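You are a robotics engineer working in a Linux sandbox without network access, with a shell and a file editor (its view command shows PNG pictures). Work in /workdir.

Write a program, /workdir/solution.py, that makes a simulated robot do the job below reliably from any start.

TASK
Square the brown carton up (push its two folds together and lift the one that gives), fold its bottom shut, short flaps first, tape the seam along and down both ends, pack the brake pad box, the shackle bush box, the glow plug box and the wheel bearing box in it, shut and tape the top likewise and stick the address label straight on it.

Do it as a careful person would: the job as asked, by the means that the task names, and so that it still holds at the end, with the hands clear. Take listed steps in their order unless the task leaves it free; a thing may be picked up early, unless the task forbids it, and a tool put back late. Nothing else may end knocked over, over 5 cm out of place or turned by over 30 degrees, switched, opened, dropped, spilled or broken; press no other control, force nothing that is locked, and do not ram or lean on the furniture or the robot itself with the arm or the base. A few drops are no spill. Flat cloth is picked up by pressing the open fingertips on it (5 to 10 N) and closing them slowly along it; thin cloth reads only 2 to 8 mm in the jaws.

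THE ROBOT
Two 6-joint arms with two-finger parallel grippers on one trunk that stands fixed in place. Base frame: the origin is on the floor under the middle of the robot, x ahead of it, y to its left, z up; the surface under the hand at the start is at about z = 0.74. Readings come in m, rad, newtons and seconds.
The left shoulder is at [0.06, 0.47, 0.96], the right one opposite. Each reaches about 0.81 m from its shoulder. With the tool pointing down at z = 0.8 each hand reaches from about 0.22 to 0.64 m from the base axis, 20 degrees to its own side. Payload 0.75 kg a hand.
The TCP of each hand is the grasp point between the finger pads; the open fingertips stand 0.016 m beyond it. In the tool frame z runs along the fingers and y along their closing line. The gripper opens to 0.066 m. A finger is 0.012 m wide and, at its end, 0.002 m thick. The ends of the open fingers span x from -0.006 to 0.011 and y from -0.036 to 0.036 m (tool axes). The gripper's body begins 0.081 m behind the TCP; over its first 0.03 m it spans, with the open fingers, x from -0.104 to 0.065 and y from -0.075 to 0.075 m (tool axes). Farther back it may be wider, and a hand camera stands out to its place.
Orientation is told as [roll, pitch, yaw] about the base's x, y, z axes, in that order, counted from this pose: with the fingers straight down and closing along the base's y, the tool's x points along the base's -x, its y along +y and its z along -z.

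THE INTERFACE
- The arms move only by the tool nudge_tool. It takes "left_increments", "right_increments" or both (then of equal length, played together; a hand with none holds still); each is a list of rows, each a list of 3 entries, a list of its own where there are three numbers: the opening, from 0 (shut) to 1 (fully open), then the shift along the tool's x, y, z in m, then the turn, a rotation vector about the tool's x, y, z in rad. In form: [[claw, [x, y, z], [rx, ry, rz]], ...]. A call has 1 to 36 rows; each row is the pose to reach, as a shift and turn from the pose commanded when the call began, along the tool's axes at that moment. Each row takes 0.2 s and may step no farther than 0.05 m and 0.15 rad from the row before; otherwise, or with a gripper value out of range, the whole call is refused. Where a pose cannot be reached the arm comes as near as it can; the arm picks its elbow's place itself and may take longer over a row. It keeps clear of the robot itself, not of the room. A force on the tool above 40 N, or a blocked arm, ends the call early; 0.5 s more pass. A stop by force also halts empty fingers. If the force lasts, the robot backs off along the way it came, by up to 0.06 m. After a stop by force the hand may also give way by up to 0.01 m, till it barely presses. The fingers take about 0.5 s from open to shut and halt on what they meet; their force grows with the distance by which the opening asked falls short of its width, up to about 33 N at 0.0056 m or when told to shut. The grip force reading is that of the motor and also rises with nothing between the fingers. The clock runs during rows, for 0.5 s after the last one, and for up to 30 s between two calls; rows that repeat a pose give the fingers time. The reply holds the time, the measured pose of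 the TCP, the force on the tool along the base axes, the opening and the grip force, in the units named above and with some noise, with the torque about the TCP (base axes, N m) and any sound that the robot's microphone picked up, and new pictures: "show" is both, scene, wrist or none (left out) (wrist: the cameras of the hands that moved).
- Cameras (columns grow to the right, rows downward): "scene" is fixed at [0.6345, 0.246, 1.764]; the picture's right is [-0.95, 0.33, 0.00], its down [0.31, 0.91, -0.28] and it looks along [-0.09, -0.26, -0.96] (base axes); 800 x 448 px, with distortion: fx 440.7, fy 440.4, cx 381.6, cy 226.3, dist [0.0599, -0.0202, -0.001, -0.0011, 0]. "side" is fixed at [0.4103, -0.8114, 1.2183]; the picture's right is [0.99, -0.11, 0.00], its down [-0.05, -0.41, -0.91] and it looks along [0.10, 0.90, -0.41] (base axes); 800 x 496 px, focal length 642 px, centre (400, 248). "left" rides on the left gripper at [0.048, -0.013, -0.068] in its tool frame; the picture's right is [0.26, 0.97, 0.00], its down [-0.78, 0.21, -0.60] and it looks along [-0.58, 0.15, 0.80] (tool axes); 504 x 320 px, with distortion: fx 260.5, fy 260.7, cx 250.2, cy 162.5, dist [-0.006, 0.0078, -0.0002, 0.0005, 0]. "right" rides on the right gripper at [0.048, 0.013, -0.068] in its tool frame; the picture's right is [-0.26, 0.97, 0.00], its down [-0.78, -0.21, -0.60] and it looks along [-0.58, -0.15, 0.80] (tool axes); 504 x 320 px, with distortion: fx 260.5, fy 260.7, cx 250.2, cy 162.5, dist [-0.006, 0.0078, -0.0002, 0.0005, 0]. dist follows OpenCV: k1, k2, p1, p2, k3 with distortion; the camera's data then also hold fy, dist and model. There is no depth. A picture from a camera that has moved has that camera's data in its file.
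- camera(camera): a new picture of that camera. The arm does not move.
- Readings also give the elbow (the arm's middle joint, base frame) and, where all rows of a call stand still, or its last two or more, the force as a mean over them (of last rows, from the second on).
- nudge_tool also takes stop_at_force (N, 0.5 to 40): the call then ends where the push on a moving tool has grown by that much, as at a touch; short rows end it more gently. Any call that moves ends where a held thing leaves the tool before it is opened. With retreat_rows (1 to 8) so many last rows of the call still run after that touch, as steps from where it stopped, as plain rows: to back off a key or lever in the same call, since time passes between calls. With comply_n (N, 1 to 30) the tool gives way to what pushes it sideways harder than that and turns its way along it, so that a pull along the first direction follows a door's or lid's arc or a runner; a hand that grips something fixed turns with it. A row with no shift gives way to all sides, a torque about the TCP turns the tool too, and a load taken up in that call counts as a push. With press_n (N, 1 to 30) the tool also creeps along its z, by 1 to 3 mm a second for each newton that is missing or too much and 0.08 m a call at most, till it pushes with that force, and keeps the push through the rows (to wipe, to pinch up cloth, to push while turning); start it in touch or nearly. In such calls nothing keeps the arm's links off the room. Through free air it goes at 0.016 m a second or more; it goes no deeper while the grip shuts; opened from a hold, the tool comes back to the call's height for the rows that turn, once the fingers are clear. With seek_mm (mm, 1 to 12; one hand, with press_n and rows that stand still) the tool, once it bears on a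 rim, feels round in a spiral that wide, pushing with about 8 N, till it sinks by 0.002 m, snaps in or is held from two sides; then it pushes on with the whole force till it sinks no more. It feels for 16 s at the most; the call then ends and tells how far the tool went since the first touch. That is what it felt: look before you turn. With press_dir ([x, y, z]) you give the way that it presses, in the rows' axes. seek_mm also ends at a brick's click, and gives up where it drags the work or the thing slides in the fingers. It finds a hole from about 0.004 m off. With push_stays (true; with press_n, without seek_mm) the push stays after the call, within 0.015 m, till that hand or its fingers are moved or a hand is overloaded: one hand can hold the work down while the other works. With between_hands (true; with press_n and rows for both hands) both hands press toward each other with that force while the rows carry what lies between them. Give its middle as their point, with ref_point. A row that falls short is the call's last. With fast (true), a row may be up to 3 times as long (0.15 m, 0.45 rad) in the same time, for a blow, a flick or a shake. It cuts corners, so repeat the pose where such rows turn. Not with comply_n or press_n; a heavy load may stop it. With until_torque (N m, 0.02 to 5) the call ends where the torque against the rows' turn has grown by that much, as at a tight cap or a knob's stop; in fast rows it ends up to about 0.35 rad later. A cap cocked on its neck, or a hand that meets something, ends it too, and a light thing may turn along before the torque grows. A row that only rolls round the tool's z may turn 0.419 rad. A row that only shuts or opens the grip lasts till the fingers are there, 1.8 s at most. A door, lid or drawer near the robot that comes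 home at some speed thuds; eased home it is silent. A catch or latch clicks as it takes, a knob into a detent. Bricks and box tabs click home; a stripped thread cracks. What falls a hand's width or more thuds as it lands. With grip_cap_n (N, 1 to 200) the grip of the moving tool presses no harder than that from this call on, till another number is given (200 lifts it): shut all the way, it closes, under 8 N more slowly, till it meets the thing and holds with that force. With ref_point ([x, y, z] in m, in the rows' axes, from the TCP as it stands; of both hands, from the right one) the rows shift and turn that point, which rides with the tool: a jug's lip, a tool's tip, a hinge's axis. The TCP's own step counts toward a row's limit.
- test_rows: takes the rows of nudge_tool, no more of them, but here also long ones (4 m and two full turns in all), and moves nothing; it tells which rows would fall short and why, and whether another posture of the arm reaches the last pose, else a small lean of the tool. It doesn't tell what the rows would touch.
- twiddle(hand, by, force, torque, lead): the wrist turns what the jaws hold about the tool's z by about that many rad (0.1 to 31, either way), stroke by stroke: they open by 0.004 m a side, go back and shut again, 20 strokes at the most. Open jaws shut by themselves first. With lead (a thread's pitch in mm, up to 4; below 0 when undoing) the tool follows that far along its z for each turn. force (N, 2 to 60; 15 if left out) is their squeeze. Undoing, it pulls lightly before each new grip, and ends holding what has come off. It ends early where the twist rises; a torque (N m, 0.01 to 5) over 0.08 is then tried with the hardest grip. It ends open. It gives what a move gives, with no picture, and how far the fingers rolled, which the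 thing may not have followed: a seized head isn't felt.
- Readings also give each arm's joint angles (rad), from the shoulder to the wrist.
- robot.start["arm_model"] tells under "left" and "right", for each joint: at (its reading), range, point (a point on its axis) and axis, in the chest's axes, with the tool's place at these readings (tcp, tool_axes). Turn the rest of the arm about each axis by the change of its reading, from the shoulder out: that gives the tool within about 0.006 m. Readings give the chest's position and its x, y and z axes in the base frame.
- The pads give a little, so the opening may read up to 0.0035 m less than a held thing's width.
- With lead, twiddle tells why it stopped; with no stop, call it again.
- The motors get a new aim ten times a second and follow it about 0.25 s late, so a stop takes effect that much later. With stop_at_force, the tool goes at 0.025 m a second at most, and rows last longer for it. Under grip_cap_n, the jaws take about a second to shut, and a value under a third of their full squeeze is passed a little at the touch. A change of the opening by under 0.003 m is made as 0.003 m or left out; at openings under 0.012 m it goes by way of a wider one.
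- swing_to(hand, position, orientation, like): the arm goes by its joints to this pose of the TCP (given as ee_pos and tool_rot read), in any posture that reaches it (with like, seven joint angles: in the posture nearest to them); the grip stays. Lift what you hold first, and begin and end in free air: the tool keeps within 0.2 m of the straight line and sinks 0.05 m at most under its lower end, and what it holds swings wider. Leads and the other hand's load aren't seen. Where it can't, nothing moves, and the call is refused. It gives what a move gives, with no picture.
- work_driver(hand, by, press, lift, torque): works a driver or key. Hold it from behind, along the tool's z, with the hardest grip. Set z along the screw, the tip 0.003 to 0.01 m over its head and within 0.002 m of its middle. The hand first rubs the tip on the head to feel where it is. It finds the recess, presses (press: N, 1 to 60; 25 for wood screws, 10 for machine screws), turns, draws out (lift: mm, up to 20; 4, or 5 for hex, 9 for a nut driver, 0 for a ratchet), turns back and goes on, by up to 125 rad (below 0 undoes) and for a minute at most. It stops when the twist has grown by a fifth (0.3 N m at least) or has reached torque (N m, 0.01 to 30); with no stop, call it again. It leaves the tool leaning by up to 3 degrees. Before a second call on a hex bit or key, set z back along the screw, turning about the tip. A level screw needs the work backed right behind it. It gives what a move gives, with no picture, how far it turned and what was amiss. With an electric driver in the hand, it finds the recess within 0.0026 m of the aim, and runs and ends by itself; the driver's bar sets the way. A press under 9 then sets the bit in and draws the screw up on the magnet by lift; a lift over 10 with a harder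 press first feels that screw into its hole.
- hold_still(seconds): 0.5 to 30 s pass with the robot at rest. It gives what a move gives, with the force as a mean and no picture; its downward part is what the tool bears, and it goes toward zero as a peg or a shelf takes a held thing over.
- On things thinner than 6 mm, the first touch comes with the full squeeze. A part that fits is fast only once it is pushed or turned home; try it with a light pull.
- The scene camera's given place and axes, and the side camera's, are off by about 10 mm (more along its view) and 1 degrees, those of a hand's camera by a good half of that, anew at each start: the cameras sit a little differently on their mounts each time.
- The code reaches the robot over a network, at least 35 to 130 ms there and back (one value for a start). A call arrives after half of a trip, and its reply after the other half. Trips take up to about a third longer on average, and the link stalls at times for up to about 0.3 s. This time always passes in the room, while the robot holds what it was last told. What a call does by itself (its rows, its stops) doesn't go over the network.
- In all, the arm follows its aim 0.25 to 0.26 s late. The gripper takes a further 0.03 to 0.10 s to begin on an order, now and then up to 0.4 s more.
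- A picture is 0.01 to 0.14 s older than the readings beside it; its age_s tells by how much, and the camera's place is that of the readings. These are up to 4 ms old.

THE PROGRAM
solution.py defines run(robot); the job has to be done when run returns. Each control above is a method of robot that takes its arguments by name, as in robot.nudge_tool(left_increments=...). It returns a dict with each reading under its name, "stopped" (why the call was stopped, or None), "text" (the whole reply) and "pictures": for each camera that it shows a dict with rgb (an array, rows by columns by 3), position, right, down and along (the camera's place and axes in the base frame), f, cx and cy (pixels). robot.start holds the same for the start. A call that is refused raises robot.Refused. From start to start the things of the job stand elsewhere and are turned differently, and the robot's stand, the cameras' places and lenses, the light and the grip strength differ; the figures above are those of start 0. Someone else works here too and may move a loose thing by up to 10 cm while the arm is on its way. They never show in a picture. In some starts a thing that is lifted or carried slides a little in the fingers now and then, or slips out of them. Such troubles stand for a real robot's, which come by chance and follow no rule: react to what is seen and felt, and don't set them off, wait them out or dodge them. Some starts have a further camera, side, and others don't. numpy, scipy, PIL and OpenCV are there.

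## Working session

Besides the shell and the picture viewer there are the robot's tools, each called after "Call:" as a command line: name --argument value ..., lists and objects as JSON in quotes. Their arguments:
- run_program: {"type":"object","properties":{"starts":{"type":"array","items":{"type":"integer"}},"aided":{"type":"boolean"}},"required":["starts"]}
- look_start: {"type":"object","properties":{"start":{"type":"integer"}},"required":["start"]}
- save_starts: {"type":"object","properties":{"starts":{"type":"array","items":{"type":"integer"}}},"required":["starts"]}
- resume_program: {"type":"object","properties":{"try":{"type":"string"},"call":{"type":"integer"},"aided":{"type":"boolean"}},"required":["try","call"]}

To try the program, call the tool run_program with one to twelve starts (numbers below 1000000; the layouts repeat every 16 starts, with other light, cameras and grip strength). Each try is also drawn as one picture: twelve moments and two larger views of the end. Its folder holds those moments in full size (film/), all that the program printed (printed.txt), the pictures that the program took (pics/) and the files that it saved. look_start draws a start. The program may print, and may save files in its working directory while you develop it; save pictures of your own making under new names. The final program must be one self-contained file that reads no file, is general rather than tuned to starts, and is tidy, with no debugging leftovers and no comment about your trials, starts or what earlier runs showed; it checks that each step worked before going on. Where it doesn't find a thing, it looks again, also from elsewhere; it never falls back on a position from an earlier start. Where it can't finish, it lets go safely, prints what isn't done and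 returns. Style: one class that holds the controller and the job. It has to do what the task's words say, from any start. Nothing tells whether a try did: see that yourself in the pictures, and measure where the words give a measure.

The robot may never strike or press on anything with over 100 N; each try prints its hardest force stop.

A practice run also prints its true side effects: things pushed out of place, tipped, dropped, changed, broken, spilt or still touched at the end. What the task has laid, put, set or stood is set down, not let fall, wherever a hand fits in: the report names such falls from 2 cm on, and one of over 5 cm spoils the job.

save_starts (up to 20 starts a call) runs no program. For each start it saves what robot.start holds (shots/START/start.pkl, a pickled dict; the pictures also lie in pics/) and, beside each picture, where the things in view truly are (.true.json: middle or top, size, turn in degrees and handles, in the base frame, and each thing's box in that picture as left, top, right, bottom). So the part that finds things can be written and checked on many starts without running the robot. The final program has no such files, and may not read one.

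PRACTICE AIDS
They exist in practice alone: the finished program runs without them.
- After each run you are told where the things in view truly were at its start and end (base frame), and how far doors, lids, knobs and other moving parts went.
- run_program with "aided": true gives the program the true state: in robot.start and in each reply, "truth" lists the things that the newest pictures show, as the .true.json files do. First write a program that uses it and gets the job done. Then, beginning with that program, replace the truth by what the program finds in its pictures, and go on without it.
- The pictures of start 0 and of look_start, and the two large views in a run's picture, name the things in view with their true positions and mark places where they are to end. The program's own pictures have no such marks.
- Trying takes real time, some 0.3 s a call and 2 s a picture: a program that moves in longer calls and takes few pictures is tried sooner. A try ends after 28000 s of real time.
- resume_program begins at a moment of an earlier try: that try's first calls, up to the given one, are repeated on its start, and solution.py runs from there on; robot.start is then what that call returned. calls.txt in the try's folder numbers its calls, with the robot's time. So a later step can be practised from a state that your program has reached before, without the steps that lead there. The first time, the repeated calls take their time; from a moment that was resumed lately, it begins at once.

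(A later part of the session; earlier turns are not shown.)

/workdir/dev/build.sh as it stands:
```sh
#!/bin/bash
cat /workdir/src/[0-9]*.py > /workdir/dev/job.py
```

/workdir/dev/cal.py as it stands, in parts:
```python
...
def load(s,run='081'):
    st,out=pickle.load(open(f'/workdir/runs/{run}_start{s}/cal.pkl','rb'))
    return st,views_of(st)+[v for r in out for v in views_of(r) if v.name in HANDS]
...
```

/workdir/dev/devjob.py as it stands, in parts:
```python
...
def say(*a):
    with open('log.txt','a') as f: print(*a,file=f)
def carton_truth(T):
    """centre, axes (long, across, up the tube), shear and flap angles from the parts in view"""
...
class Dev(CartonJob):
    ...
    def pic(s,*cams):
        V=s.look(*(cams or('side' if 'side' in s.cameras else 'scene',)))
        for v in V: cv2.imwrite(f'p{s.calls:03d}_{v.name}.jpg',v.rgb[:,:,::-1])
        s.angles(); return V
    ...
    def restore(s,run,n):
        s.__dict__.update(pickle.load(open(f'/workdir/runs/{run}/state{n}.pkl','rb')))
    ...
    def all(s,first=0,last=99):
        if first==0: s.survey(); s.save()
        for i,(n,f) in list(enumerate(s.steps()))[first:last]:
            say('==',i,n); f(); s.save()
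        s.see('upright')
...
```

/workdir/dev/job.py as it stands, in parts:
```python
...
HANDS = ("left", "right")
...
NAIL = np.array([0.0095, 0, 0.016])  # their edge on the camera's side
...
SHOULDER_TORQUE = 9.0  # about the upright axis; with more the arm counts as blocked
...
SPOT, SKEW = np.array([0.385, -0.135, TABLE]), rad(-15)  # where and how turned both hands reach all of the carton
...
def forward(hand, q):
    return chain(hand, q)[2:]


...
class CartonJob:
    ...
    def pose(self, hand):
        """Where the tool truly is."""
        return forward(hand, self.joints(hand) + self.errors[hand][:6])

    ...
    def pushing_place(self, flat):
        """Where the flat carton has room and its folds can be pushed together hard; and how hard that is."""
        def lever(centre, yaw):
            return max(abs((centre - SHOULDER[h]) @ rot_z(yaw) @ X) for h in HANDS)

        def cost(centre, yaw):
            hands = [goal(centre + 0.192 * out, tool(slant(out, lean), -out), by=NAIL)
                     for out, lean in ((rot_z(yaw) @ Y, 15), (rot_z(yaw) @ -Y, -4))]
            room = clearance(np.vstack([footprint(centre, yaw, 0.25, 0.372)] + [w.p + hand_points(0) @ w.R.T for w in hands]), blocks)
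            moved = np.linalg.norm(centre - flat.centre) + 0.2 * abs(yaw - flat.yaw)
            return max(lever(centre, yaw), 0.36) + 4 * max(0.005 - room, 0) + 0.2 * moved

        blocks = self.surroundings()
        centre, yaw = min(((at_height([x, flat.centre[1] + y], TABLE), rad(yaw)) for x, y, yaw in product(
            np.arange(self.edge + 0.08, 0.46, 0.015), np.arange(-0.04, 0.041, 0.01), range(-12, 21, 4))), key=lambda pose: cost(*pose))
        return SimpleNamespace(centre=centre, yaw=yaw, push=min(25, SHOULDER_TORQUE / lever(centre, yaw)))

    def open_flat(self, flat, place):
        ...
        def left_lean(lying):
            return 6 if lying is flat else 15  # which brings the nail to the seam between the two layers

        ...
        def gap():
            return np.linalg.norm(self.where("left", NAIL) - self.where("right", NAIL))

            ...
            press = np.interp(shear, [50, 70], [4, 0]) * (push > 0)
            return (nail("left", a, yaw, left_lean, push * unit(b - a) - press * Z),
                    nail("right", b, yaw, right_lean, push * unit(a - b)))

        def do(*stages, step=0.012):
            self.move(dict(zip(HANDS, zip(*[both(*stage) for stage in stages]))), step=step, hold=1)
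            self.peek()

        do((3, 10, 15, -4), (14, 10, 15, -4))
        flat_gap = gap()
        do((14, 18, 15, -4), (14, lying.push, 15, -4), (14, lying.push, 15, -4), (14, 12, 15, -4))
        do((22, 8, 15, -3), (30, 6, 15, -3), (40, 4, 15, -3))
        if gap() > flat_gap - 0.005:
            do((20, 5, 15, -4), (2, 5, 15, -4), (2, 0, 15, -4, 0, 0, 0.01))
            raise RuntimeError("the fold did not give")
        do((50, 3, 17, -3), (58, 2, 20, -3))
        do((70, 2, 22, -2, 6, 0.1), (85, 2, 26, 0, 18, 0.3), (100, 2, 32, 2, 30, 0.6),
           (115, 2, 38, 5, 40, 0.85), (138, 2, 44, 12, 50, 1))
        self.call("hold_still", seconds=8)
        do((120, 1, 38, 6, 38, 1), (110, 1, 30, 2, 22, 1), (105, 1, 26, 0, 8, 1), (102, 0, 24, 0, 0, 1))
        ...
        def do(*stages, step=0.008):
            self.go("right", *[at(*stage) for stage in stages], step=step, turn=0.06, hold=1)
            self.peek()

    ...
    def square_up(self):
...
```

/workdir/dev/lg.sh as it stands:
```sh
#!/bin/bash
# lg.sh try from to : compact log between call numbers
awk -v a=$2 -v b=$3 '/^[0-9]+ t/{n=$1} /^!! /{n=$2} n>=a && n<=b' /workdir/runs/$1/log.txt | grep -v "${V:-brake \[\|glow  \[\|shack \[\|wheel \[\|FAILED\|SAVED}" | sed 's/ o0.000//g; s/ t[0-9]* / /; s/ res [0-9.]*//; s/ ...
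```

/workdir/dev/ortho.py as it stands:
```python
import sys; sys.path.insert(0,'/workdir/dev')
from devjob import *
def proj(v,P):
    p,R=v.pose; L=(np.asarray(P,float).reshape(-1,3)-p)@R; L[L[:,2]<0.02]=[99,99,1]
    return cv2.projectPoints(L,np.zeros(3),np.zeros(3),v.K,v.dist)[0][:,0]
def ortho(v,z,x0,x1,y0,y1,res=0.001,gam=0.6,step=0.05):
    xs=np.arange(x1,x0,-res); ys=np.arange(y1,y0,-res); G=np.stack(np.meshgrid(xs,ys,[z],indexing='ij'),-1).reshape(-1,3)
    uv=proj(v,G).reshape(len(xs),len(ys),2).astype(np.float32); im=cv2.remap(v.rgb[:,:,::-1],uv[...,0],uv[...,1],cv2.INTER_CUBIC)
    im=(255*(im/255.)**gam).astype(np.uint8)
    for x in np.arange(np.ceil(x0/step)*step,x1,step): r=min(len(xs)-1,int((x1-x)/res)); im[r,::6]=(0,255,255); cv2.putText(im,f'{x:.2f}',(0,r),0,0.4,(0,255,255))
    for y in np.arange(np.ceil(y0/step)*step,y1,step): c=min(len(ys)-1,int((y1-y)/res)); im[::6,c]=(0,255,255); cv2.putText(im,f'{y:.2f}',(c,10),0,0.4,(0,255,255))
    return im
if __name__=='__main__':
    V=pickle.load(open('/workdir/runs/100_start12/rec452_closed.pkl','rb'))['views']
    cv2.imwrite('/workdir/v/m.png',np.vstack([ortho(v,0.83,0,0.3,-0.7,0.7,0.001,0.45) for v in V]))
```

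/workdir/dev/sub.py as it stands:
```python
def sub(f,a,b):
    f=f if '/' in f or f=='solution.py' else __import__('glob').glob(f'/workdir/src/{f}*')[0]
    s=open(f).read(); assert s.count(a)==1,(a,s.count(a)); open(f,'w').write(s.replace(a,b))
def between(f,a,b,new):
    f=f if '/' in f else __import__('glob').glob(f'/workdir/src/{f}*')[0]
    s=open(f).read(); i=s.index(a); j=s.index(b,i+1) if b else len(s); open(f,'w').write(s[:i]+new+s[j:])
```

Call:
resume_program --try "118_start9" --call 38 --aided true

```text
start 9: the program ran to its end; ended at 322 s after 230 calls; force stops 3, the hardest at 42 N; side effects: tape gun was pushed out of place; carton back is still touched; picture: runs/120_start9/film.png
truly, at the start (base frame, m): brown carton middle [0.392, -0.118, 0.742], turned -92.0 degrees; brake pad box middle [0.341, 0.061, 0.759], turned 0.0 degrees; brown carton inside top [0.348, -0.117, 0.818], turned -92.0 degrees; shackle bush box middle [0.467, 0.051, 0.76], turned 166.0 degrees; glow plug box middle [0.479, 0.233, 0.752], turned 91.0 degrees; wheel bearing box middle [0.565, 0.058, 0.751], turned -85.0 degrees; address label middle [0.334, 0.188, 0.815], turned -89.0 degrees; label feeder middle [0.36, 0.188, 0.777], turned -89.0 degrees; brown carton left bottom flap middle [0.308, -0.081, 0.748], turned to 0.0 degrees (shut 90.0, open 0.0); brown carton front bottom flap middle [0.304, -0.116, 0.742], turned to 0.0 degrees (shut 90.0, open 0.0); brown carton left wall middle [0.393, -0.083, 0.748], turned to 2.0 degrees (shut 90.0, open 0.0); brown carton back bottom flap middle [0.299, -0.266, 0.751], turned to 0.0 degrees (shut 90.0, open 0.0); brown carton back wall middle [0.388, -0.268, 0.751], turned to 178.0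 degrees (shut 90.0, open 0.0); brown carton left top flap middle [0.478, -0.086, 0.748], turned to 0.0 degrees (shut 90.0, open 0.0); brown carton front top flap middle [0.481, -0.121, 0.742], turned to 0.0 degrees (shut 90.0, open 0.0); brown carton back top flap middle [0.477, -0.271, 0.751], turned to 0.0 degrees (shut 90.0, open 0.0)
truly, at the end (base frame, m): brown carton middle [0.298, -0.33, 0.742], turned -39.0 degrees; brake pad box middle [0.341, 0.062, 0.759], turned 0.0 degrees; brown carton inside top [0.27, -0.365, 0.819], turned -39.0 degrees; shackle bush box middle [0.467, 0.051, 0.76], turned 166.0 degrees; glow plug box middle [0.479, 0.233, 0.752], turned 91.0 degrees; wheel bearing box middle [0.565, 0.058, 0.751], turned -85.0 degrees; address label middle [0.334, 0.188, 0.815], turned -89.0 degrees; brown carton back wall middle [0.415, -0.424, 0.751], turned to 178.0 degrees (shut 90.0, open 0.0); brown carton back top flap middle [0.47, -0.354, 0.751], turned to 0.1 degrees (shut 90.0, open 0.0); brown carton back bottom flap middle [0.359, -0.493, 0.75], turned to 0.5 degrees (shut 90.0, open 0.0); brown carton front top flap middle [0.353, -0.261, 0.742], turned to 0.1 degrees (shut 90.0, open 0.0); brown carton left wall middle [0.27, -0.308, 0.748], turned to 2.0 degrees (shut 90.0, open 0.0); brown carton front bottom flap middle [0.242, -0.4, 0.742], turned to 0.1 degrees (shut 90.0, open 0.0); brown carton left top flap middle [0.323, -0.242, 0.748], turned to 0.0 degrees (shut 90.0, open 0.0); brown carton left bottom flap middle [0.217, -0.375, 0.748], turned to -0.0 degrees (shut 90.0, open 0.0); label feeder middle [0.36, 0.188, 0.777], turned -89.0 degrees
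truly, parts that move: brown carton left bottom flap turns from 90 (shut) to 0 (open) degrees: 0 at the start, 0 to 0 on the way, -0 at the end; brown carton front bottom flap turns from 90 (shut) to 0 (open) degrees: 0 at the start, 0 to 0.1 on the way, 0.1 at the end; brown carton left wall turns from 90 (shut) to 0 (open) degrees: 2 at the start, 2 to 2 on the way, 2 at the end; brown carton back bottom flap turns from 90 (shut) to 0 (open) degrees: 0 at the start, 0 to 0.5 on the way, 0.5 at the end; brown carton back wall turns from 90 (shut) to 0 (open) degrees: 178 at the start, 178 to 178 on the way, 178 at the end; brown carton left top flap turns from 90 (shut) to 0 (open) degrees: 0 at the start, 0 to 0 on the way, 0 at the end; brown carton front top flap turns from 90 (shut) to 0 (open) degrees: 0 at the start, 0 to 0.1 on the way, 0.1 at the end; brown carton back top flap turns from 90 (shut) to 0 (open) degrees: 0 at the start, 0 to 0.1 on the way, 0.1 at the end
```

```bash
cd /workdir; cat runs/120*/log.txt | cut -c1-160
```

```text
     carton [ 0.39  -0.192  0.745] long [-0.03 -1.   -0.  ] up [ 1.   -0.03 -0.01] shear 2.0 bb=0 rb=-0 rt=-0 res 0.003
14 -4 touch 4.4 1.5 seat 4.5 1.9 f 8 F 14 -10 shear 2.0 tilt 0.08
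14 3 touch 4.5 2.0 seat 4.4 3.4 f 8 F 2 -1 shear 2.0 tilt -0.01
10 -4 touch 3.4 9.5 seat 3.7 12.5 f 8 F 3 -0 shear 2.0 tilt -0.01
10 3 touch 3.4 9.7 seat 3.7 13.8 f 8 F 2 -1 shear 2.0 tilt -0.01
6 -4 touch 2.8 10.0 seat 3.0 12.6 f 8 F 3 -2 shear 2.0 tilt -0.01
!! 88 stopped in row 3 (right hand): the force on the tool passed its limit at 42 N (the readings are from after the stop); the commanded pose is now the measur
6 3 a move ended early: stopped in row 3 (right hand): the force on the tool passed 
14 -4 touch 11.2 10.4 seat 23.2 16.1 f 10 F -1 -1 shear 2.0 tilt -0.01
14 3 touch 10.4 10.8 seat 24.0 15.9 f 10 F 6 -1 shear 2.0 tilt -0.01
10 -4 touch 12.7 10.7 seat 22.5 14.8 f 10 F 3 -0 shear 2.0 tilt -0.01
10 3 touch 6.8 11.0 seat 18.3 16.1 f 10 F 3 -1 shear 2.0 tilt -0.01
6 -4 touch 14.5 11.0 seat 24.8 14.7 f 10 F -7 -1 shear 2.0 tilt -0.01
6 3 touch 9.7 11.4 seat 20.3 16.1 f 10 F -1 -1 shear 2.0 tilt -0.01
14 -4 touch 9.2 11.1 seat 21.1 15.8 f 12 F 3 -0 shear 2.0 tilt -0.01
14 3 touch 12.6 11.4 seat 23.2 15.8 f 12 F 6 -1 shear 2.0 tilt -0.01
10 -4 touch 11.4 11.4 seat 24.3 16.3 f 12 F 7 -1 shear 2.0 tilt -0.01
10 3 touch 7.5 11.6 seat 19.0 16.1 f 12 F 7 -1 shear 2.0 tilt -0.01
6 -4 touch 12.4 11.6 seat 24.9 15.5 f 12 F 2 -1 shear 2.0 tilt -0.00
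6 3 touch 8.3 12.2 seat 19.6 15.8 f 12 F 8 -1 shear 2.0 tilt -0.00
14 -4 touch 9.2 11.9 seat 20.2 15.8 f 14 F 7 -1 shear 2.0 tilt -0.00
!! 194 stopped in row 3 (right hand): the force on the tool passed its limit at 40 N (the readings are from after the stop); the commanded pose is now the measu
14 3 a move ended early: stopped in row 3 (right hand): the force on the tool passed 
10 -4 touch 17.5 13.5 seat 31.6 19.4 f 14 F 1 -1 shear 2.0 tilt -0.00
10 3 touch 12.5 12.7 seat 26.9 16.8 f 14 F -1 -1 shear 2.0 tilt -0.00
6 -4 touch 16.9 13.6 seat 27.8 19.7 f 14 F 4 -2 shear 2.0 tilt -0.00
6 3 touch 13.5 13.6 seat 29.6 19.1 f 14 F 9 1 shear 2.0 tilt -0.00
14 -4 touch 12.2 13.2 seat 25.4 17.7 f 17 F 3 -0 shear 2.0 tilt 0.00
14 3 touch 11.7 14.4 seat 27.5 19.2 f 17 F -3 -1 shear 2.0 tilt 0.00
10 -4 touch 14.4 13.4 seat 29.8 17.7 f 17 F 6 -0 shear 2.0 tilt 0.00
!! 252 stopped in row 3 (right hand): the force on the tool passed its limit at 42 N (the readings are from after the stop); the commanded pose is now the measu
10 3 a move ended early: stopped in row 3 (right hand): the force on the tool passed 
6 -4 touch 15.3 13.8 seat 26.9 19.0 f 17 F 6 -1 shear 2.0 tilt -0.01
6 3 touch 9.6 14.7 seat 22.8 20.0 f 17 F 6 -1 shear 2.0 tilt -0.00
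```

```bash
cd /workdir; cat > dev/t.py <<'EOF'
import sys; sys.path.insert(0,'/workdir/dev')
from devjob import *
for f in ['118_start11/rec054_peek','118_start11/rec056_peek','118_start11/rec058_peek','118_start9/rec054_peek','118_start9/rec056_peek','118_start9/rec058_peek']:
    r=pickle.load(open(f'runs/{f}.pkl','rb')); v=r['views'][0]; print(f)
    for h in HANDS:
        q=v.arms[h]+r['errors'][h][:6]; p,R=forward(h,q); print('  ',h,'nail',p+R@NAIL,'back',-R[:,2],'cam',R[:,0],'q',q)
    c=carton_truth(r['truth']); print('   left fold',c.centre-c.R@[0.1115,0,0]-c.R@[0.0765,0,0], 'right',c.centre+c.R@[0.188,0,0])
EOF
python3 dev/t.py; ls runs/118_start11
```

```text
118_start11/rec054_peek
   left nail [ 0.341 -0.075  0.744] back [0.023 0.255 0.967] cam [-0.066 -0.964  0.256] q [1.033 1.001 0.984 0.185 0.954 2.442]
   right nail [ 0.353 -0.445  0.741] back [0.009 0.072 0.997] cam [ 0.084  0.994 -0.073] q [ 0.107  0.34   2.318 -0.147  0.504  1.892]
   left fold [ 0.372 -0.07   0.748] right [ 0.358 -0.446  0.745]
118_start11/rec056_peek
   left nail [ 0.341 -0.074  0.744] back [0.02  0.255 0.967] cam [-0.063 -0.965  0.256] q [1.033 0.998 0.99  0.183 0.948 2.446]
   right nail [ 0.355 -0.442  0.772] back [0.005 0.065 0.998] cam [ 0.076  0.995 -0.065] q [ 0.11   0.24   2.31  -0.113  0.607  1.85 ]
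   left fold [ 0.373 -0.069  0.748] right [ 0.359 -0.444  0.776]
118_start11/rec058_peek
   left nail [ 0.341 -0.074  0.744] back [0.017 0.257 0.966] cam [-0.059 -0.964  0.258] q [1.034 0.994 0.999 0.182 0.94  2.451]
   right nail [ 0.356 -0.441  0.774] back [-0.001  0.064  0.998] cam [ 0.072  0.995 -0.064] q [ 0.112  0.236  2.307 -0.112  0.607  1.847]
   left fold [ 0.372 -0.069  0.748] right [ 0.361 -0.443  0.777]
118_start9/rec054_peek
   left nail [ 0.381 -0.03   0.744] back [0.003 0.26  0.966] cam [ 0.003 -0.966  0.26 ] q [0.934 0.928 1.134 0.206 0.879 2.392]
   right nail [ 0.376 -0.402  0.742] back [0.012 0.07  0.998] cam [ 0.     0.998 -0.07 ] q [ 0.227  0.396  2.198 -0.119  0.579  1.899]
   left fold [ 0.391 -0.029  0.748] right [ 0.382 -0.405  0.745]
118_start9/rec056_peek
   left nail [ 0.38  -0.029  0.745] back [-0.002  0.261  0.965] cam [ 0.005 -0.965  0.261] q [0.935 0.921 1.149 0.203 0.866 2.396]
   right nail [ 0.376 -0.399  0.773] back [0.005 0.069 0.998] cam [ 0.008  0.998 -0.069] q [ 0.237  0.3    2.197 -0.107  0.668  1.901]
   left fold [ 0.39  -0.028  0.748] right [ 0.382 -0.403  0.777]
118_start9/rec058_peek
   left nail [ 0.378 -0.029  0.745] back [0.004 0.261 0.965] cam [ 0.001 -0.965  0.261] q [0.937 0.92  1.148 0.207 0.872 2.39 ]
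   right nail [ 0.379 -0.396  0.775] back [-0.005  0.062  0.998] cam [ 0.001  0.998 -0.062] q [ 0.242  0.296  2.193 -0.1    0.666  1.893]
   left fold [ 0.389 -0.025  0.765] right [ 0.384 -0.401  0.761]
calls.txt
film
film.png
log.txt
p054_side.jpg
p056_side.jpg
p058_side.jpg
p060_side.jpg
p062_side.jpg
p063_scene.jpg
pics
printed.txt
rec038_survey.pkl
rec042_flat.pkl
rec054_peek.pkl
rec056_peek.pkl
rec058_peek.pkl
rec060_peek.pkl
rec062_peek.pkl
solution.py
state38.pkl
```

```bash
cd /workdir; cat > dev/t.py <<'EOF'
import sys; sys.path.insert(0,'/workdir/dev')
from ortho import *
ims=[]
for f in ['118_start11/rec054_peek','118_start11/rec058_peek','118_start11/rec060_peek','118_start9/rec054_peek','118_start9/rec056_peek','118_start9/rec058_peek']:
    r=pickle.load(open(f'runs/{f}.pkl','rb')); v=r['views'][0]
    q=v.arms['left']+r['errors']['left'][:6]; p,R=forward('left',q); uv=proj(v,p+R@NAIL)[0]
    c=cv2.getRectSubPix(v.rgb[:,:,::-1].copy(),(100,80),tuple(map(float,uv))); c=cv2.resize(c,None,fx=4,fy=4,interpolation=cv2.INTER_CUBIC); cv2.circle(c,(200,160),2,(0,255,0)); ims.append(c)
cv2.imwrite('v/m.png',np.vstack([np.hstack(ims[:3]),np.hstack(ims[3:])]))
EOF
python3 dev/t.py
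```

```text
(no output)
```

View /workdir/v/m.png

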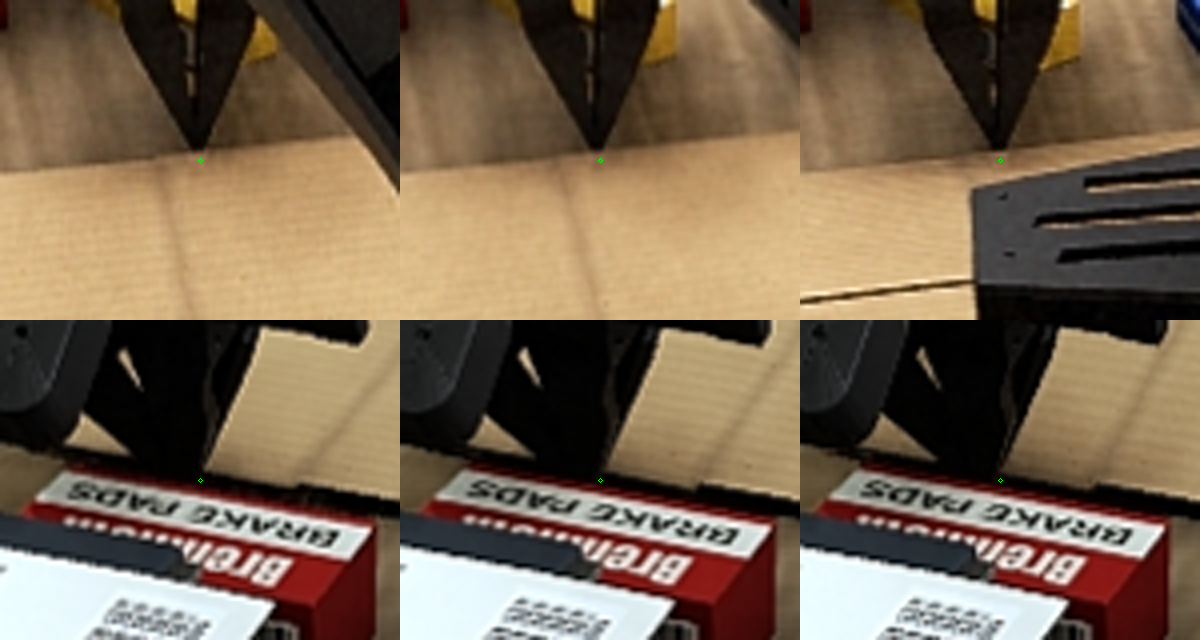

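```bash
cd /workdir; python3 - <<'EOF'
import sys; sys.path.insert(0,'dev')
from sub import *
sub('60',"return 6 if lying is flat else 15  # which brings the nail to the seam between the two layers","return 6 if lying is flat else 10  # which brings the nail to the seam between the two layers")
sub('60',"""        do((3, 10, 15, -4), (14, 10, 15, -4))
        flat_gap = gap()
        do((14, 18, 15, -4), (14, lying.push, 15, -4), (14, lying.push, 15, -4), (14, 12, 15, -4))
""","""        do((3, 10, 10, -4), (14, 10, 10, -4))
        flat_gap = gap()
        do((14, 14, 10, -4))
        do((14, 14, 10, -11))
        do((14, 14, 16, -11))
        do((14, 14, 10, -4))
        do((14, 18, 10, -4))
        do((14, 18, 10, -11))
        do((14, 18, 16, -11))
        do((14, lying.push, 10, -4))
        do((14, lying.push, 10, -11))
        do((14, lying.push, 16, -11))
        do((14, 12, 15, -4))
""")
EOF
bash dev/build.sh; cat > solution.py <<'EOF'
import sys; sys.path.insert(0,'/workdir/dev')
from devjob import *
def run(robot):
    j=Dev(robot); j.restore('118_start11',38); j.showcams=()
    j.reply=robot.start
    try: j.all(0.5 and 0,1) if 0 else j.square_up()
    except Exception as e: say('FAILED',repr(e),[f.name for f in traceback.extract_tb(e.__traceback__)][2:]); j.pic('scene')
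EOF
```

```text
(no output)
```

Call:
resume_program --try "118_start11" --call 38 --aided true

```text
start 11: the program ran to its end; ended at 161 s after 66 calls; force stops 0; side effects: none; picture: runs/121_start11/film.png
truly, at the start (base frame, m): brown carton middle [0.42, -0.2, 0.742], turned -121.0 degrees; brake pad box middle [0.254, 0.094, 0.759], turned 94.0 degrees; brown carton inside top [0.382, -0.177, 0.818], turned -121.0 degrees; shackle bush box middle [0.588, 0.168, 0.76], turned 123.0 degrees; glow plug box middle [0.345, 0.042, 0.752], turned 115.0 degrees; wheel bearing box middle [0.454, -0.004, 0.751], turned -84.0 degrees; address label middle [0.34, 0.179, 0.815], turned -85.0 degrees; label feeder middle [0.366, 0.182, 0.777], turned -85.0 degrees; brown carton back bottom flap middle [0.268, -0.284, 0.751], turned to 0.0 degrees (shut 90.0, open 0.0); brown carton back wall middle [0.344, -0.329, 0.751], turned to 178.0 degrees (shut 90.0, open 0.0); brown carton front bottom flap middle [0.344, -0.155, 0.742], turned to 0.0 degrees (shut 90.0, open 0.0); brown carton left bottom flap middle [0.365, -0.126, 0.748], turned to 0.0 degrees (shut 90.0, open 0.0); brown carton left wall middle [0.438, -0.169, 0.748], turned to 2.0 degrees (shut 90.0, open 0.0); brown carton right bottom flap middle [0.253, -0.316, 0.744], turned to -0.0 degrees (shut 90.0, open 0.0); brown carton right wall middle [0.326, -0.359, 0.744], turned to 2.0 degrees (shut 90.0, open 0.0); brown carton back top flap middle [0.421, -0.374, 0.751], turned to 0.0 degrees (shut 90.0, open 0.0)
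truly, at the end (base frame, m): brown carton middle [0.307, -0.157, 0.866], turned -89.0 degrees; brake pad box middle [0.254, 0.094, 0.759], turned 94.0 degrees; brown carton inside top [0.384, -0.157, 0.911], turned -89.0 degrees; shackle bush box middle [0.588, 0.168, 0.76], turned 123.0 degrees; glow plug box middle [0.345, 0.042, 0.752], turned 115.0 degrees; wheel bearing box middle [0.451, 0.002, 0.751], turned -92.0 degrees; address label middle [0.34, 0.179, 0.815], turned -85.0 degrees; brown carton right bottom flap middle [0.385, -0.269, 0.951], turned to -0.0 degrees (shut 90.0, open 0.0); brown carton left bottom flap middle [0.383, -0.046, 0.951], turned to 0.0 degrees (shut 90.0, open 0.0); brown carton right wall middle [0.385, -0.269, 0.866], turned to 89.1 degrees (shut 90.0, open 0.0); label feeder middle [0.366, 0.182, 0.777], turned -85.0 degrees; brown carton left wall middle [0.383, -0.046, 0.866], turned to 89.1 degrees (shut 90.0, open 0.0); brown carton front bottom flap middle [0.307, -0.157, 0.955], turned to 0.2 degrees (shut 90.0, open 0.0); brown carton back bottom flap middle [0.462, -0.158, 0.955], turned to -1.5 degrees (shut 90.0, open 0.0); red tape gun middle [0.416, -0.533, 0.769], turned -2.0 degrees; brown carton right top flap middle [0.385, -0.269, 0.782], turned to 0.0 degrees (shut 90.0, open 0.0)
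truly, parts that move: brown carton back bottom flap turns from 90 (shut) to 0 (open) degrees: 0 at the start, -2.3 to 0 on the way, -1.5 at the end; brown carton back wall turns from 90 (shut) to 0 (open) degrees: 178 at the start, 45 to 178 on the way, 90.9 at the end; brown carton front bottom flap turns from 90 (shut) to 0 (open) degrees: 0 at the start, 0 to 0.2 on the way, 0.2 at the end; brown carton left bottom flap turns from 90 (shut) to 0 (open) degrees: 0 at the start, 0 to 0 on the way, 0 at the end; brown carton left wall turns from 90 (shut) to 0 (open) degrees: 2 at the start, 2 to 135 on the way, 89.1 at the end; brown carton right bottom flap turns from 90 (shut) to 0 (open) degrees: -0 at the start, -0 to -0 on the way, -0 at the end; brown carton right wall turns from 90 (shut) to 0 (open) degrees: 2 at the start, 2 to 135 on the way, 89.1 at the end; brown carton back top flap turns from 90 (shut) to 0 (open) degrees: 0 at the start, -0.1 to 0.4 on the way, 0.4 at the end
```

```bash
cd /workdir; bash dev/lg.sh 121_start11 52 90 | sed 's/long.*shear/shear/; s/ fb=.*//; s/ bb=.*//'
```

```text
52 seat l:[.346,-.06,.757] e[-3,-2,3] F[-1,0,12] r:[.352,-.464,.757] e[2,0,1] F[-1,1,13]
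53 seat l:[.345,-.06,.757] e[0,0,0] F[4,2,2] r:[.352,-.45,.758] e[0,1,0] F[-2,-8,1]
 carton [ .366 -.255 .746] shear 2.0
55 open_flat l:[.345,-.059,.757] e[-1,1,0] F[8,-1,0] r:[.353,-.447,.789] e[1,-2,-1] F[-1,-11,-3]
 carton [ .364 -.253 .762] shear 2.0
57 open_flat l:[.345,-.059,.757] e[-1,1,0] F[5,8,-1] r:[.354,-.447,.79] e[1,-1,0] F[3,-16,-2]
 carton [ .365 -.253 .762] shear 2.0
59 open_flat l:[.344,-.059,.757] e[-1,1,0] F[3,9,-2] r:[.355,-.446,.791] e[2,-2,0] F[-1,-15,2]
 carton [ .365 -.253 .762] shear 2.0
61 open_flat l:[.344,-.058,.757] e[-1,1,1] F[4,7,4] r:[.355,-.446,.791] e[2,-2,0] F[-2,-17,3]
 carton [ .365 -.253 .762] shear 2.0
63 open_flat l:[.348,-.058,.757] e[3,2,0] F[-6,27,7] r:[.351,-.444,.788] e[-2,2,-1] F[5,-12,-1]
 carton [ .364 -.251 .761] shear 13.8
65 open_flat l:[.348,-.058,.757] e[3,2,0] F[-7,33,6] r:[.35,-.444,.789] e[-3,2,0] F[2,-17,0]
 carton [ .364 -.251 .762] shear 14.1
67 open_flat l:[.348,-.059,.757] e[3,1,0] F[-4,29,6] r:[.353,-.444,.791] e[0,0,1] F[-4,-20,5]
 carton [ .365 -.252 .762] shear 14.4
69 open_flat l:[.348,-.058,.757] e[3,1,1] F[8,8,2] r:[.353,-.444,.791] e[0,0,1] F[-4,-21,3]
 carton [ .365 -.252 .763] shear 14.7
71 open_flat l:[.349,-.057,.757] e[4,3,0] F[-7,38,6] r:[.351,-.442,.79] e[-2,4,1] F[4,-23,1]
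 carton [ .365 -.25 .762] shear 14.6
73 open_flat l:[.349,-.058,.757] e[4,2,0] F[-5,36,4] r:[.352,-.442,.791] e[-1,1,1] F[-5,-26,4]
 carton [ .365 -.25 .762] shear 14.4
75 open_flat l:[.349,-.057,.757] e[3,2,1] F[9,13,0] r:[.353,-.443,.791] e[0,1,1] F[-4,-27,6]
 carton [ .365 -.251 .763] shear 14.8
77 open_flat l:[.348,-.057,.757] e[3,2,1] F[-6,22,8] r:[.351,-.443,.789] e[-2,2,-1] F[3,-10,-2]
 carton [ .364 -.251 .762] shear 14.1
79 open_flat l:[.349,-.058,.757] e[3,1,1] F[-1,7,9] r:[.355,-.415,.85] e[0,0,0] F[0,-6,-4]
 carton [ .366 -.237 .793] shear 39.6
81 open_flat l:[.349,-.056,.757] e[3,1,2] F[6,-6,0] r:[.359,-.382,.88] e[1,-2,0] F[0,-4,-2]
 carton [ .368 -.219 .808] shear 57.9
83 open_flat l:[.426,-.122,.912] e[5,5,-3] F[-10,14,1] r:[.456,-.307,.9] e[1,-4,0] F[-4,-7,0]
 carton [ .453 -.214 .9 ] shear 135.0
86 open_flat l:[.433,-.048,.76] e[12,3,7] F[-6,11,6] r:[.461,-.279,.898] e[6,-16,-1] F[-4,-9,0]
 carton [ .465 -.201 .825] shear 127.1
88 open_flat l:[.426,-.053,.756] e[6,-1,3] F[-4,6,4] r:[.457,-.314,.907] e[2,5,7] F[4,4,6]
 carton [ .459 -.211 .817] shear 104.0
90 open_flat l:[.422,-.012,.952] e[2,-1,-2] F[0,-1,-3] r:[.455,-.338,.999] e[0,1,-1] F[1,0,-3]
```

```bash
cd /workdir; V=XXX W=230 bash dev/lg.sh 118_start9 340 370 | tail -32
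```

```text
343 move_box r:[.345,.013,.96] e[-3,0,0] F[-6,-11,-2] o.058
344 pick r:[.346,.012,.763] e[-1,-1,-1] F[1,2,2] o.058
345 pick r:[.346,.012,.763] e[-1,-1,-1] F[-2,-3,4] o.035
 carton [ .379 -.243 .792] long [-1. -. -.] up [-. -. 1.] shear 87.4 bb=90 lb=90 rb=90 bt=-55 rt=-0
 brake [.348, -.247, .766] 90 shack [.403, -.244, .766] 90 t6 glow [.343, .008, .752] 89 t0 wheel [.565, .058, .751] -85 t0
347 pick r:[.345,.013,.957] e[-2,1,-3] F[-7,-12,-3] o.035
348 set_down r:[.382,-.239,.958] e[-2,-1,-2] F[5,5,-1] o.035
349 set_down r:[.385,-.239,.831] e[1,-1,-1] F[1,0,1] o.035
350 set_down r:[.384,-.239,.809] e[1,-1,-2] F[1,1,1] o.035
 carton [ .379 -.243 .792] long [-1. -. -.] up [-. -. 1.] shear 87.4 bb=90 fb=90 lb=90 rb=90 bt=-55 ft=-54
 brake [.348, -.247, .766] 90 shack [.403, -.244, .766] 90 t6 glow [.38, -.244, .799] 90 t0 wheel [.565, .058, .751] -85 t0
352 set_down r:[.384,-.239,.809] e[1,-1,-2] F[0,-1,2] o.044
353 set_down r:[.384,-.239,.96] e[0,-1,0] F[0,0,-4] o.044
354 park r:[.365,-.444,1.079] e[0,1,-1] F[4,2,1] o.066
 brake [.348, -.247, .766] 90 shack [.403, -.244, .766] 90 t7 glow [.379, -.244, .796] 90 t4 wheel [.565, .058, .751] -85 t0
359 move_box l:[.546,.056,.899] e[-1,0,-1] F[-8,10,-1] o.066
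360 pick l:[.563,.057,.762] e[0,0,1] F[-10,10,5] o.066
361 pick l:[.565,.058,.762] e[1,1,1] F[-9,8,4] o.055
 carton [ .379 -.243 .792] long [-1. -. -.] up [-. -. 1.] shear 87.4 bb=90 lb=90 bt=-55 ft=-54 lt=-0 rt=-0
 brake [.348, -.247, .766] 90 shack [.403, -.244, .766] 90 t7 glow [.379, -.244, .796] 90 t4 wheel [.566, .054, .751] -85 t0
363 pick l:[.544,.056,.894] e[-3,0,-6] F[0,-1,-6] o.055
364 set_down l:[.345,.008,.896] e[-1,-2,-4] F[3,-10,-4] o.055
!! 365 stopped in row 6 (left hand): the held thing left the tool
FAILED RuntimeError('a move ended early: stopped in row 6 (left hand): the held thing left the tool
 carton [ .379 -.243 .792] long [-1. -. -.] up [-. -. 1.] shear 87.4 bb=90 lb=90 rb=90 bt=-55 ft=-54 rt=-0
```

View /workdir/runs/118_start9/film.png

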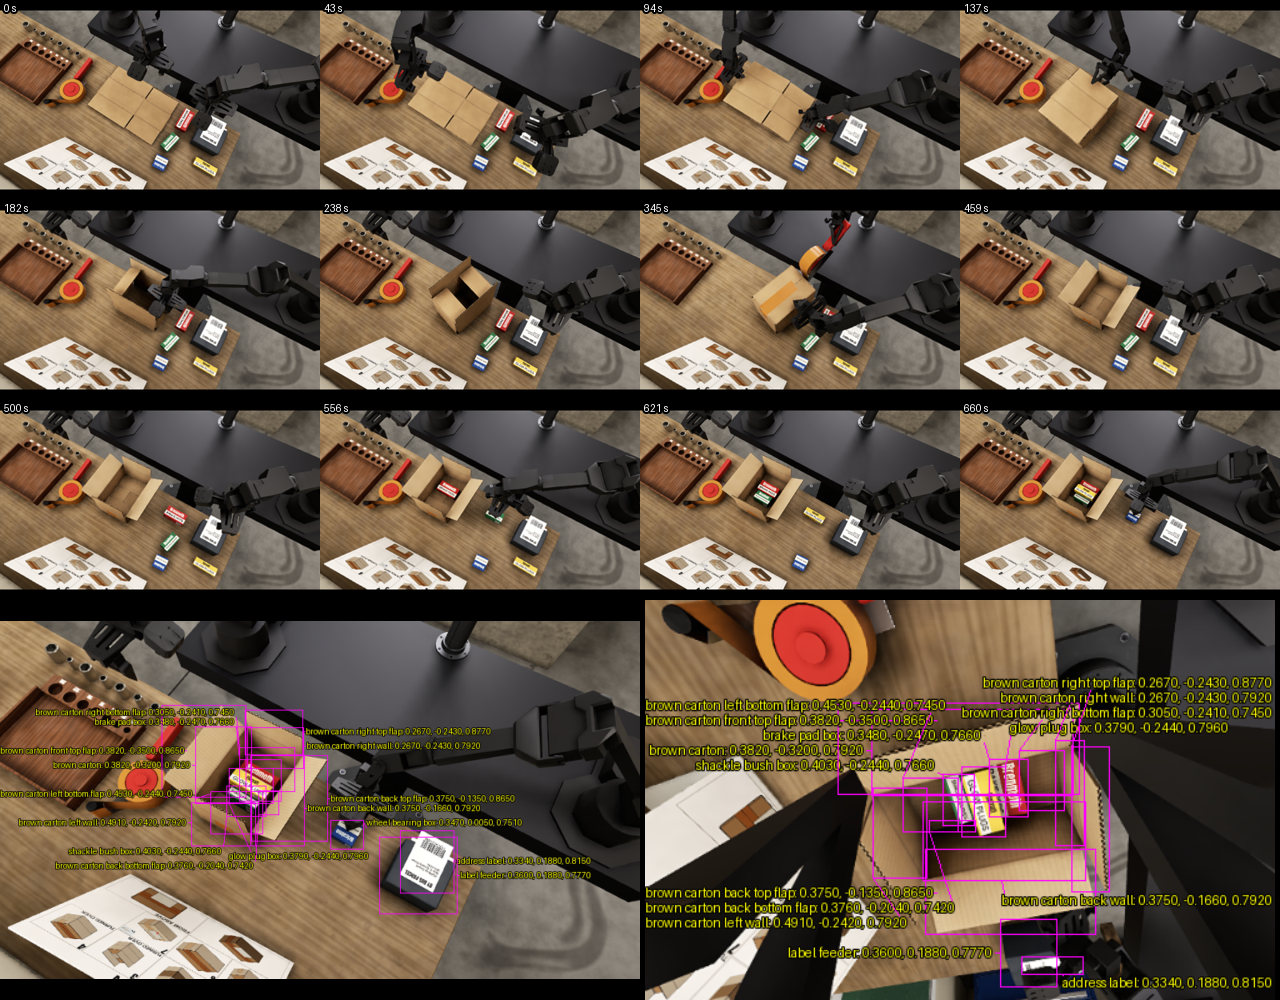

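```bash
cd /workdir; python3 - <<'EOF'
import sys; sys.path.insert(0,'dev')
from sub import *
between('60',"        do((14, 14, 10, -4))\n        do((14, 14, 10, -11))","        do((22, 8, 15, -3)","""        # Rocking the fingers under load breaks the creases loose.
        do((14, 16, 10, -11), (14, 16, 10, -4), (14, lying.push, 10, -11), (14, lying.push, 10, -4),
           (14, 15, 16, -11), (14, 15, 10, -4), (14, 12, 12, -4))
""")
sub('60',"push=min(25, SHOULDER_TORQUE","push=min(22, SHOULDER_TORQUE")
EOF
bash dev/build.sh; cat > dev/vw.py <<'EOF'
import sys; sys.path.insert(0,'/workdir/dev')
from ortho import *
def load(f): return pickle.load(open(glob.glob(f'/workdir/runs/{f}*')[0],'rb'))
def around(v,c,r,size=380):
    uv=proj(v,c)[0]; d=(np.asarray(c)-v.pose[0])@v.pose[1][:,2]; k=size/(2*r*v.K[0,0]/d)
    return np.array([[k,0,size/2-k*uv[0]],[0,k,size/2-k*uv[1]]])
if __name__=='__main__':
    rows=[]
    for f in sys.argv[1:]:
        r=load(f); c=carton_truth(r['truth']); c=c.centre if c else SPOT
        row=[cv2.warpAffine(v.rgb[:,:,::-1],around(v,c,0.23),(380,380),flags=cv2.INTER_CUBIC) for v in r['views']]
        rows.append(np.hstack(row+[row[0]*0]*(4-len(row))))
    cv2.imwrite('/workdir/v/m.png',np.vstack(rows))
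EOF
python3 dev/vw.py 118_start9/rec042 118_start9/rec076 118_start9/rec088 118_start9/rec100
```

```text
(no output)
```

View /workdir/v/m.png

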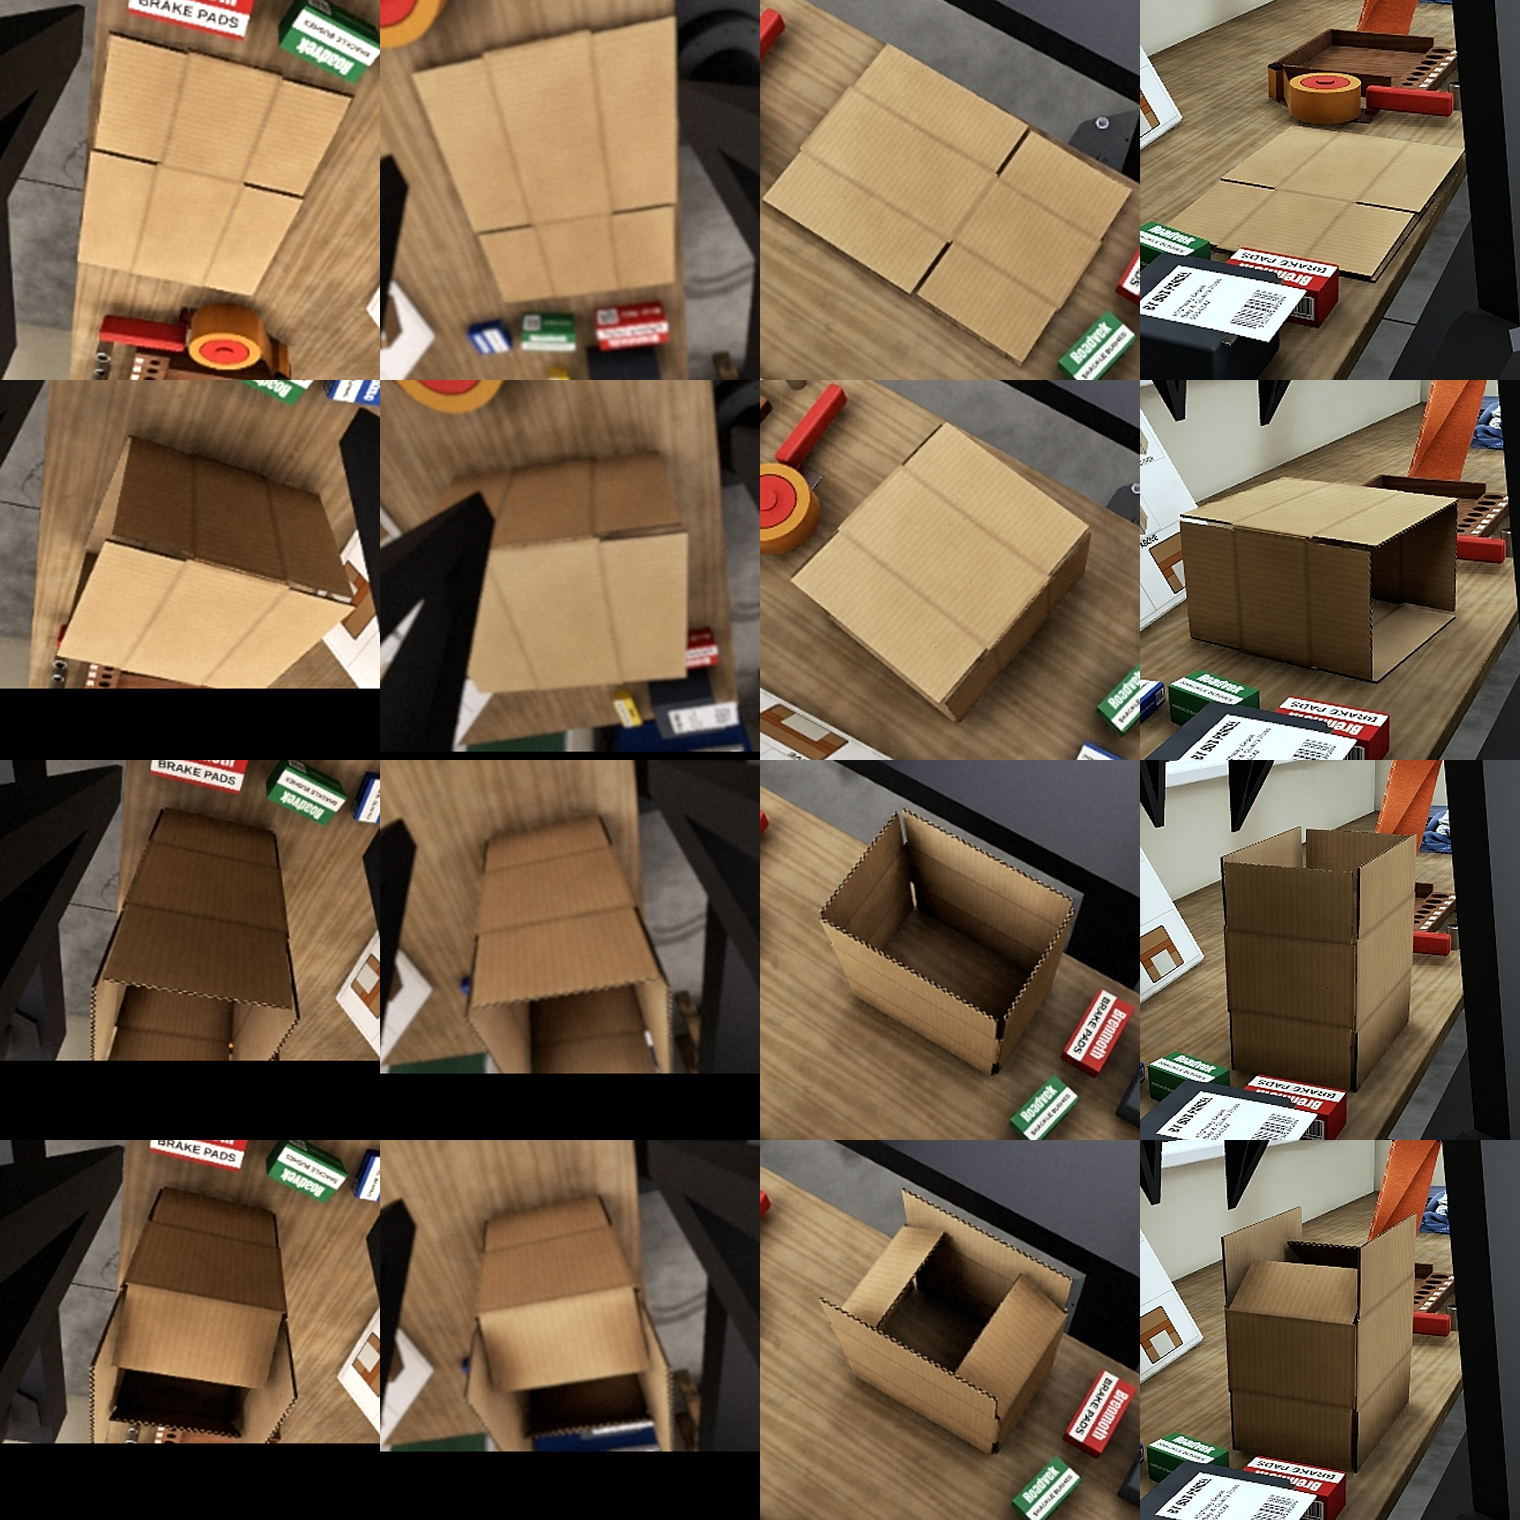

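```bash
cd /workdir; python3 dev/vw.py 118_start9/rec148 118_start9/rec209 118_start9/rec232 118_start9/rec253 && python3 -c "
import cv2; im=cv2.imread('/workdir/v/m.png'); cv2.imwrite('/workdir/v/m.png',cv2.resize(im,None,fx=0.85,fy=0.85,interpolation=cv2.INTER_AREA))"; ls runs/*/rec* | grep -v peek | sed 's/runs.//; s/\/rec[0-9]*_/ /; s/.pkl//' | awk '{c[$1]=c[$1]" "substr($2,1,4)} END{for(k in c) print k,c[k]}' | sort | cut -c1-200
```

```text
082_start12  surv
083_start12  flat tube
084_start12  tube inve
085_start12  inve inve inve
092_start12  upri upri
094_start12  upri upri
095_start12  upri
096_start12  upri upri
097_start12  upri clos
098_start12  clos
099_start12  clos
100_start12  clos
107_start12  upri
110_start12  hand
111_start12  hand
112_start0  surv flat tube uptu uptu uptu uptu uptu
112_start1  surv flat
112_start11  surv flat
112_start4  surv flat
114_start1  flat
115_start0  surv flat
115_start11  surv flat
115_start4  surv flat
116_start11  surv flat
116_start9  surv flat tube uptu uptu uptu uptu uptu
117_start11  flat
118_start11  surv flat
118_start9  surv flat tube uptu uptu uptu uptu uptu gun held uptu upri upri upri boxe boxe boxe boxe boxe boxe boxe
119_start9  flat
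120_start9  flat
121_start11  flat tube
```

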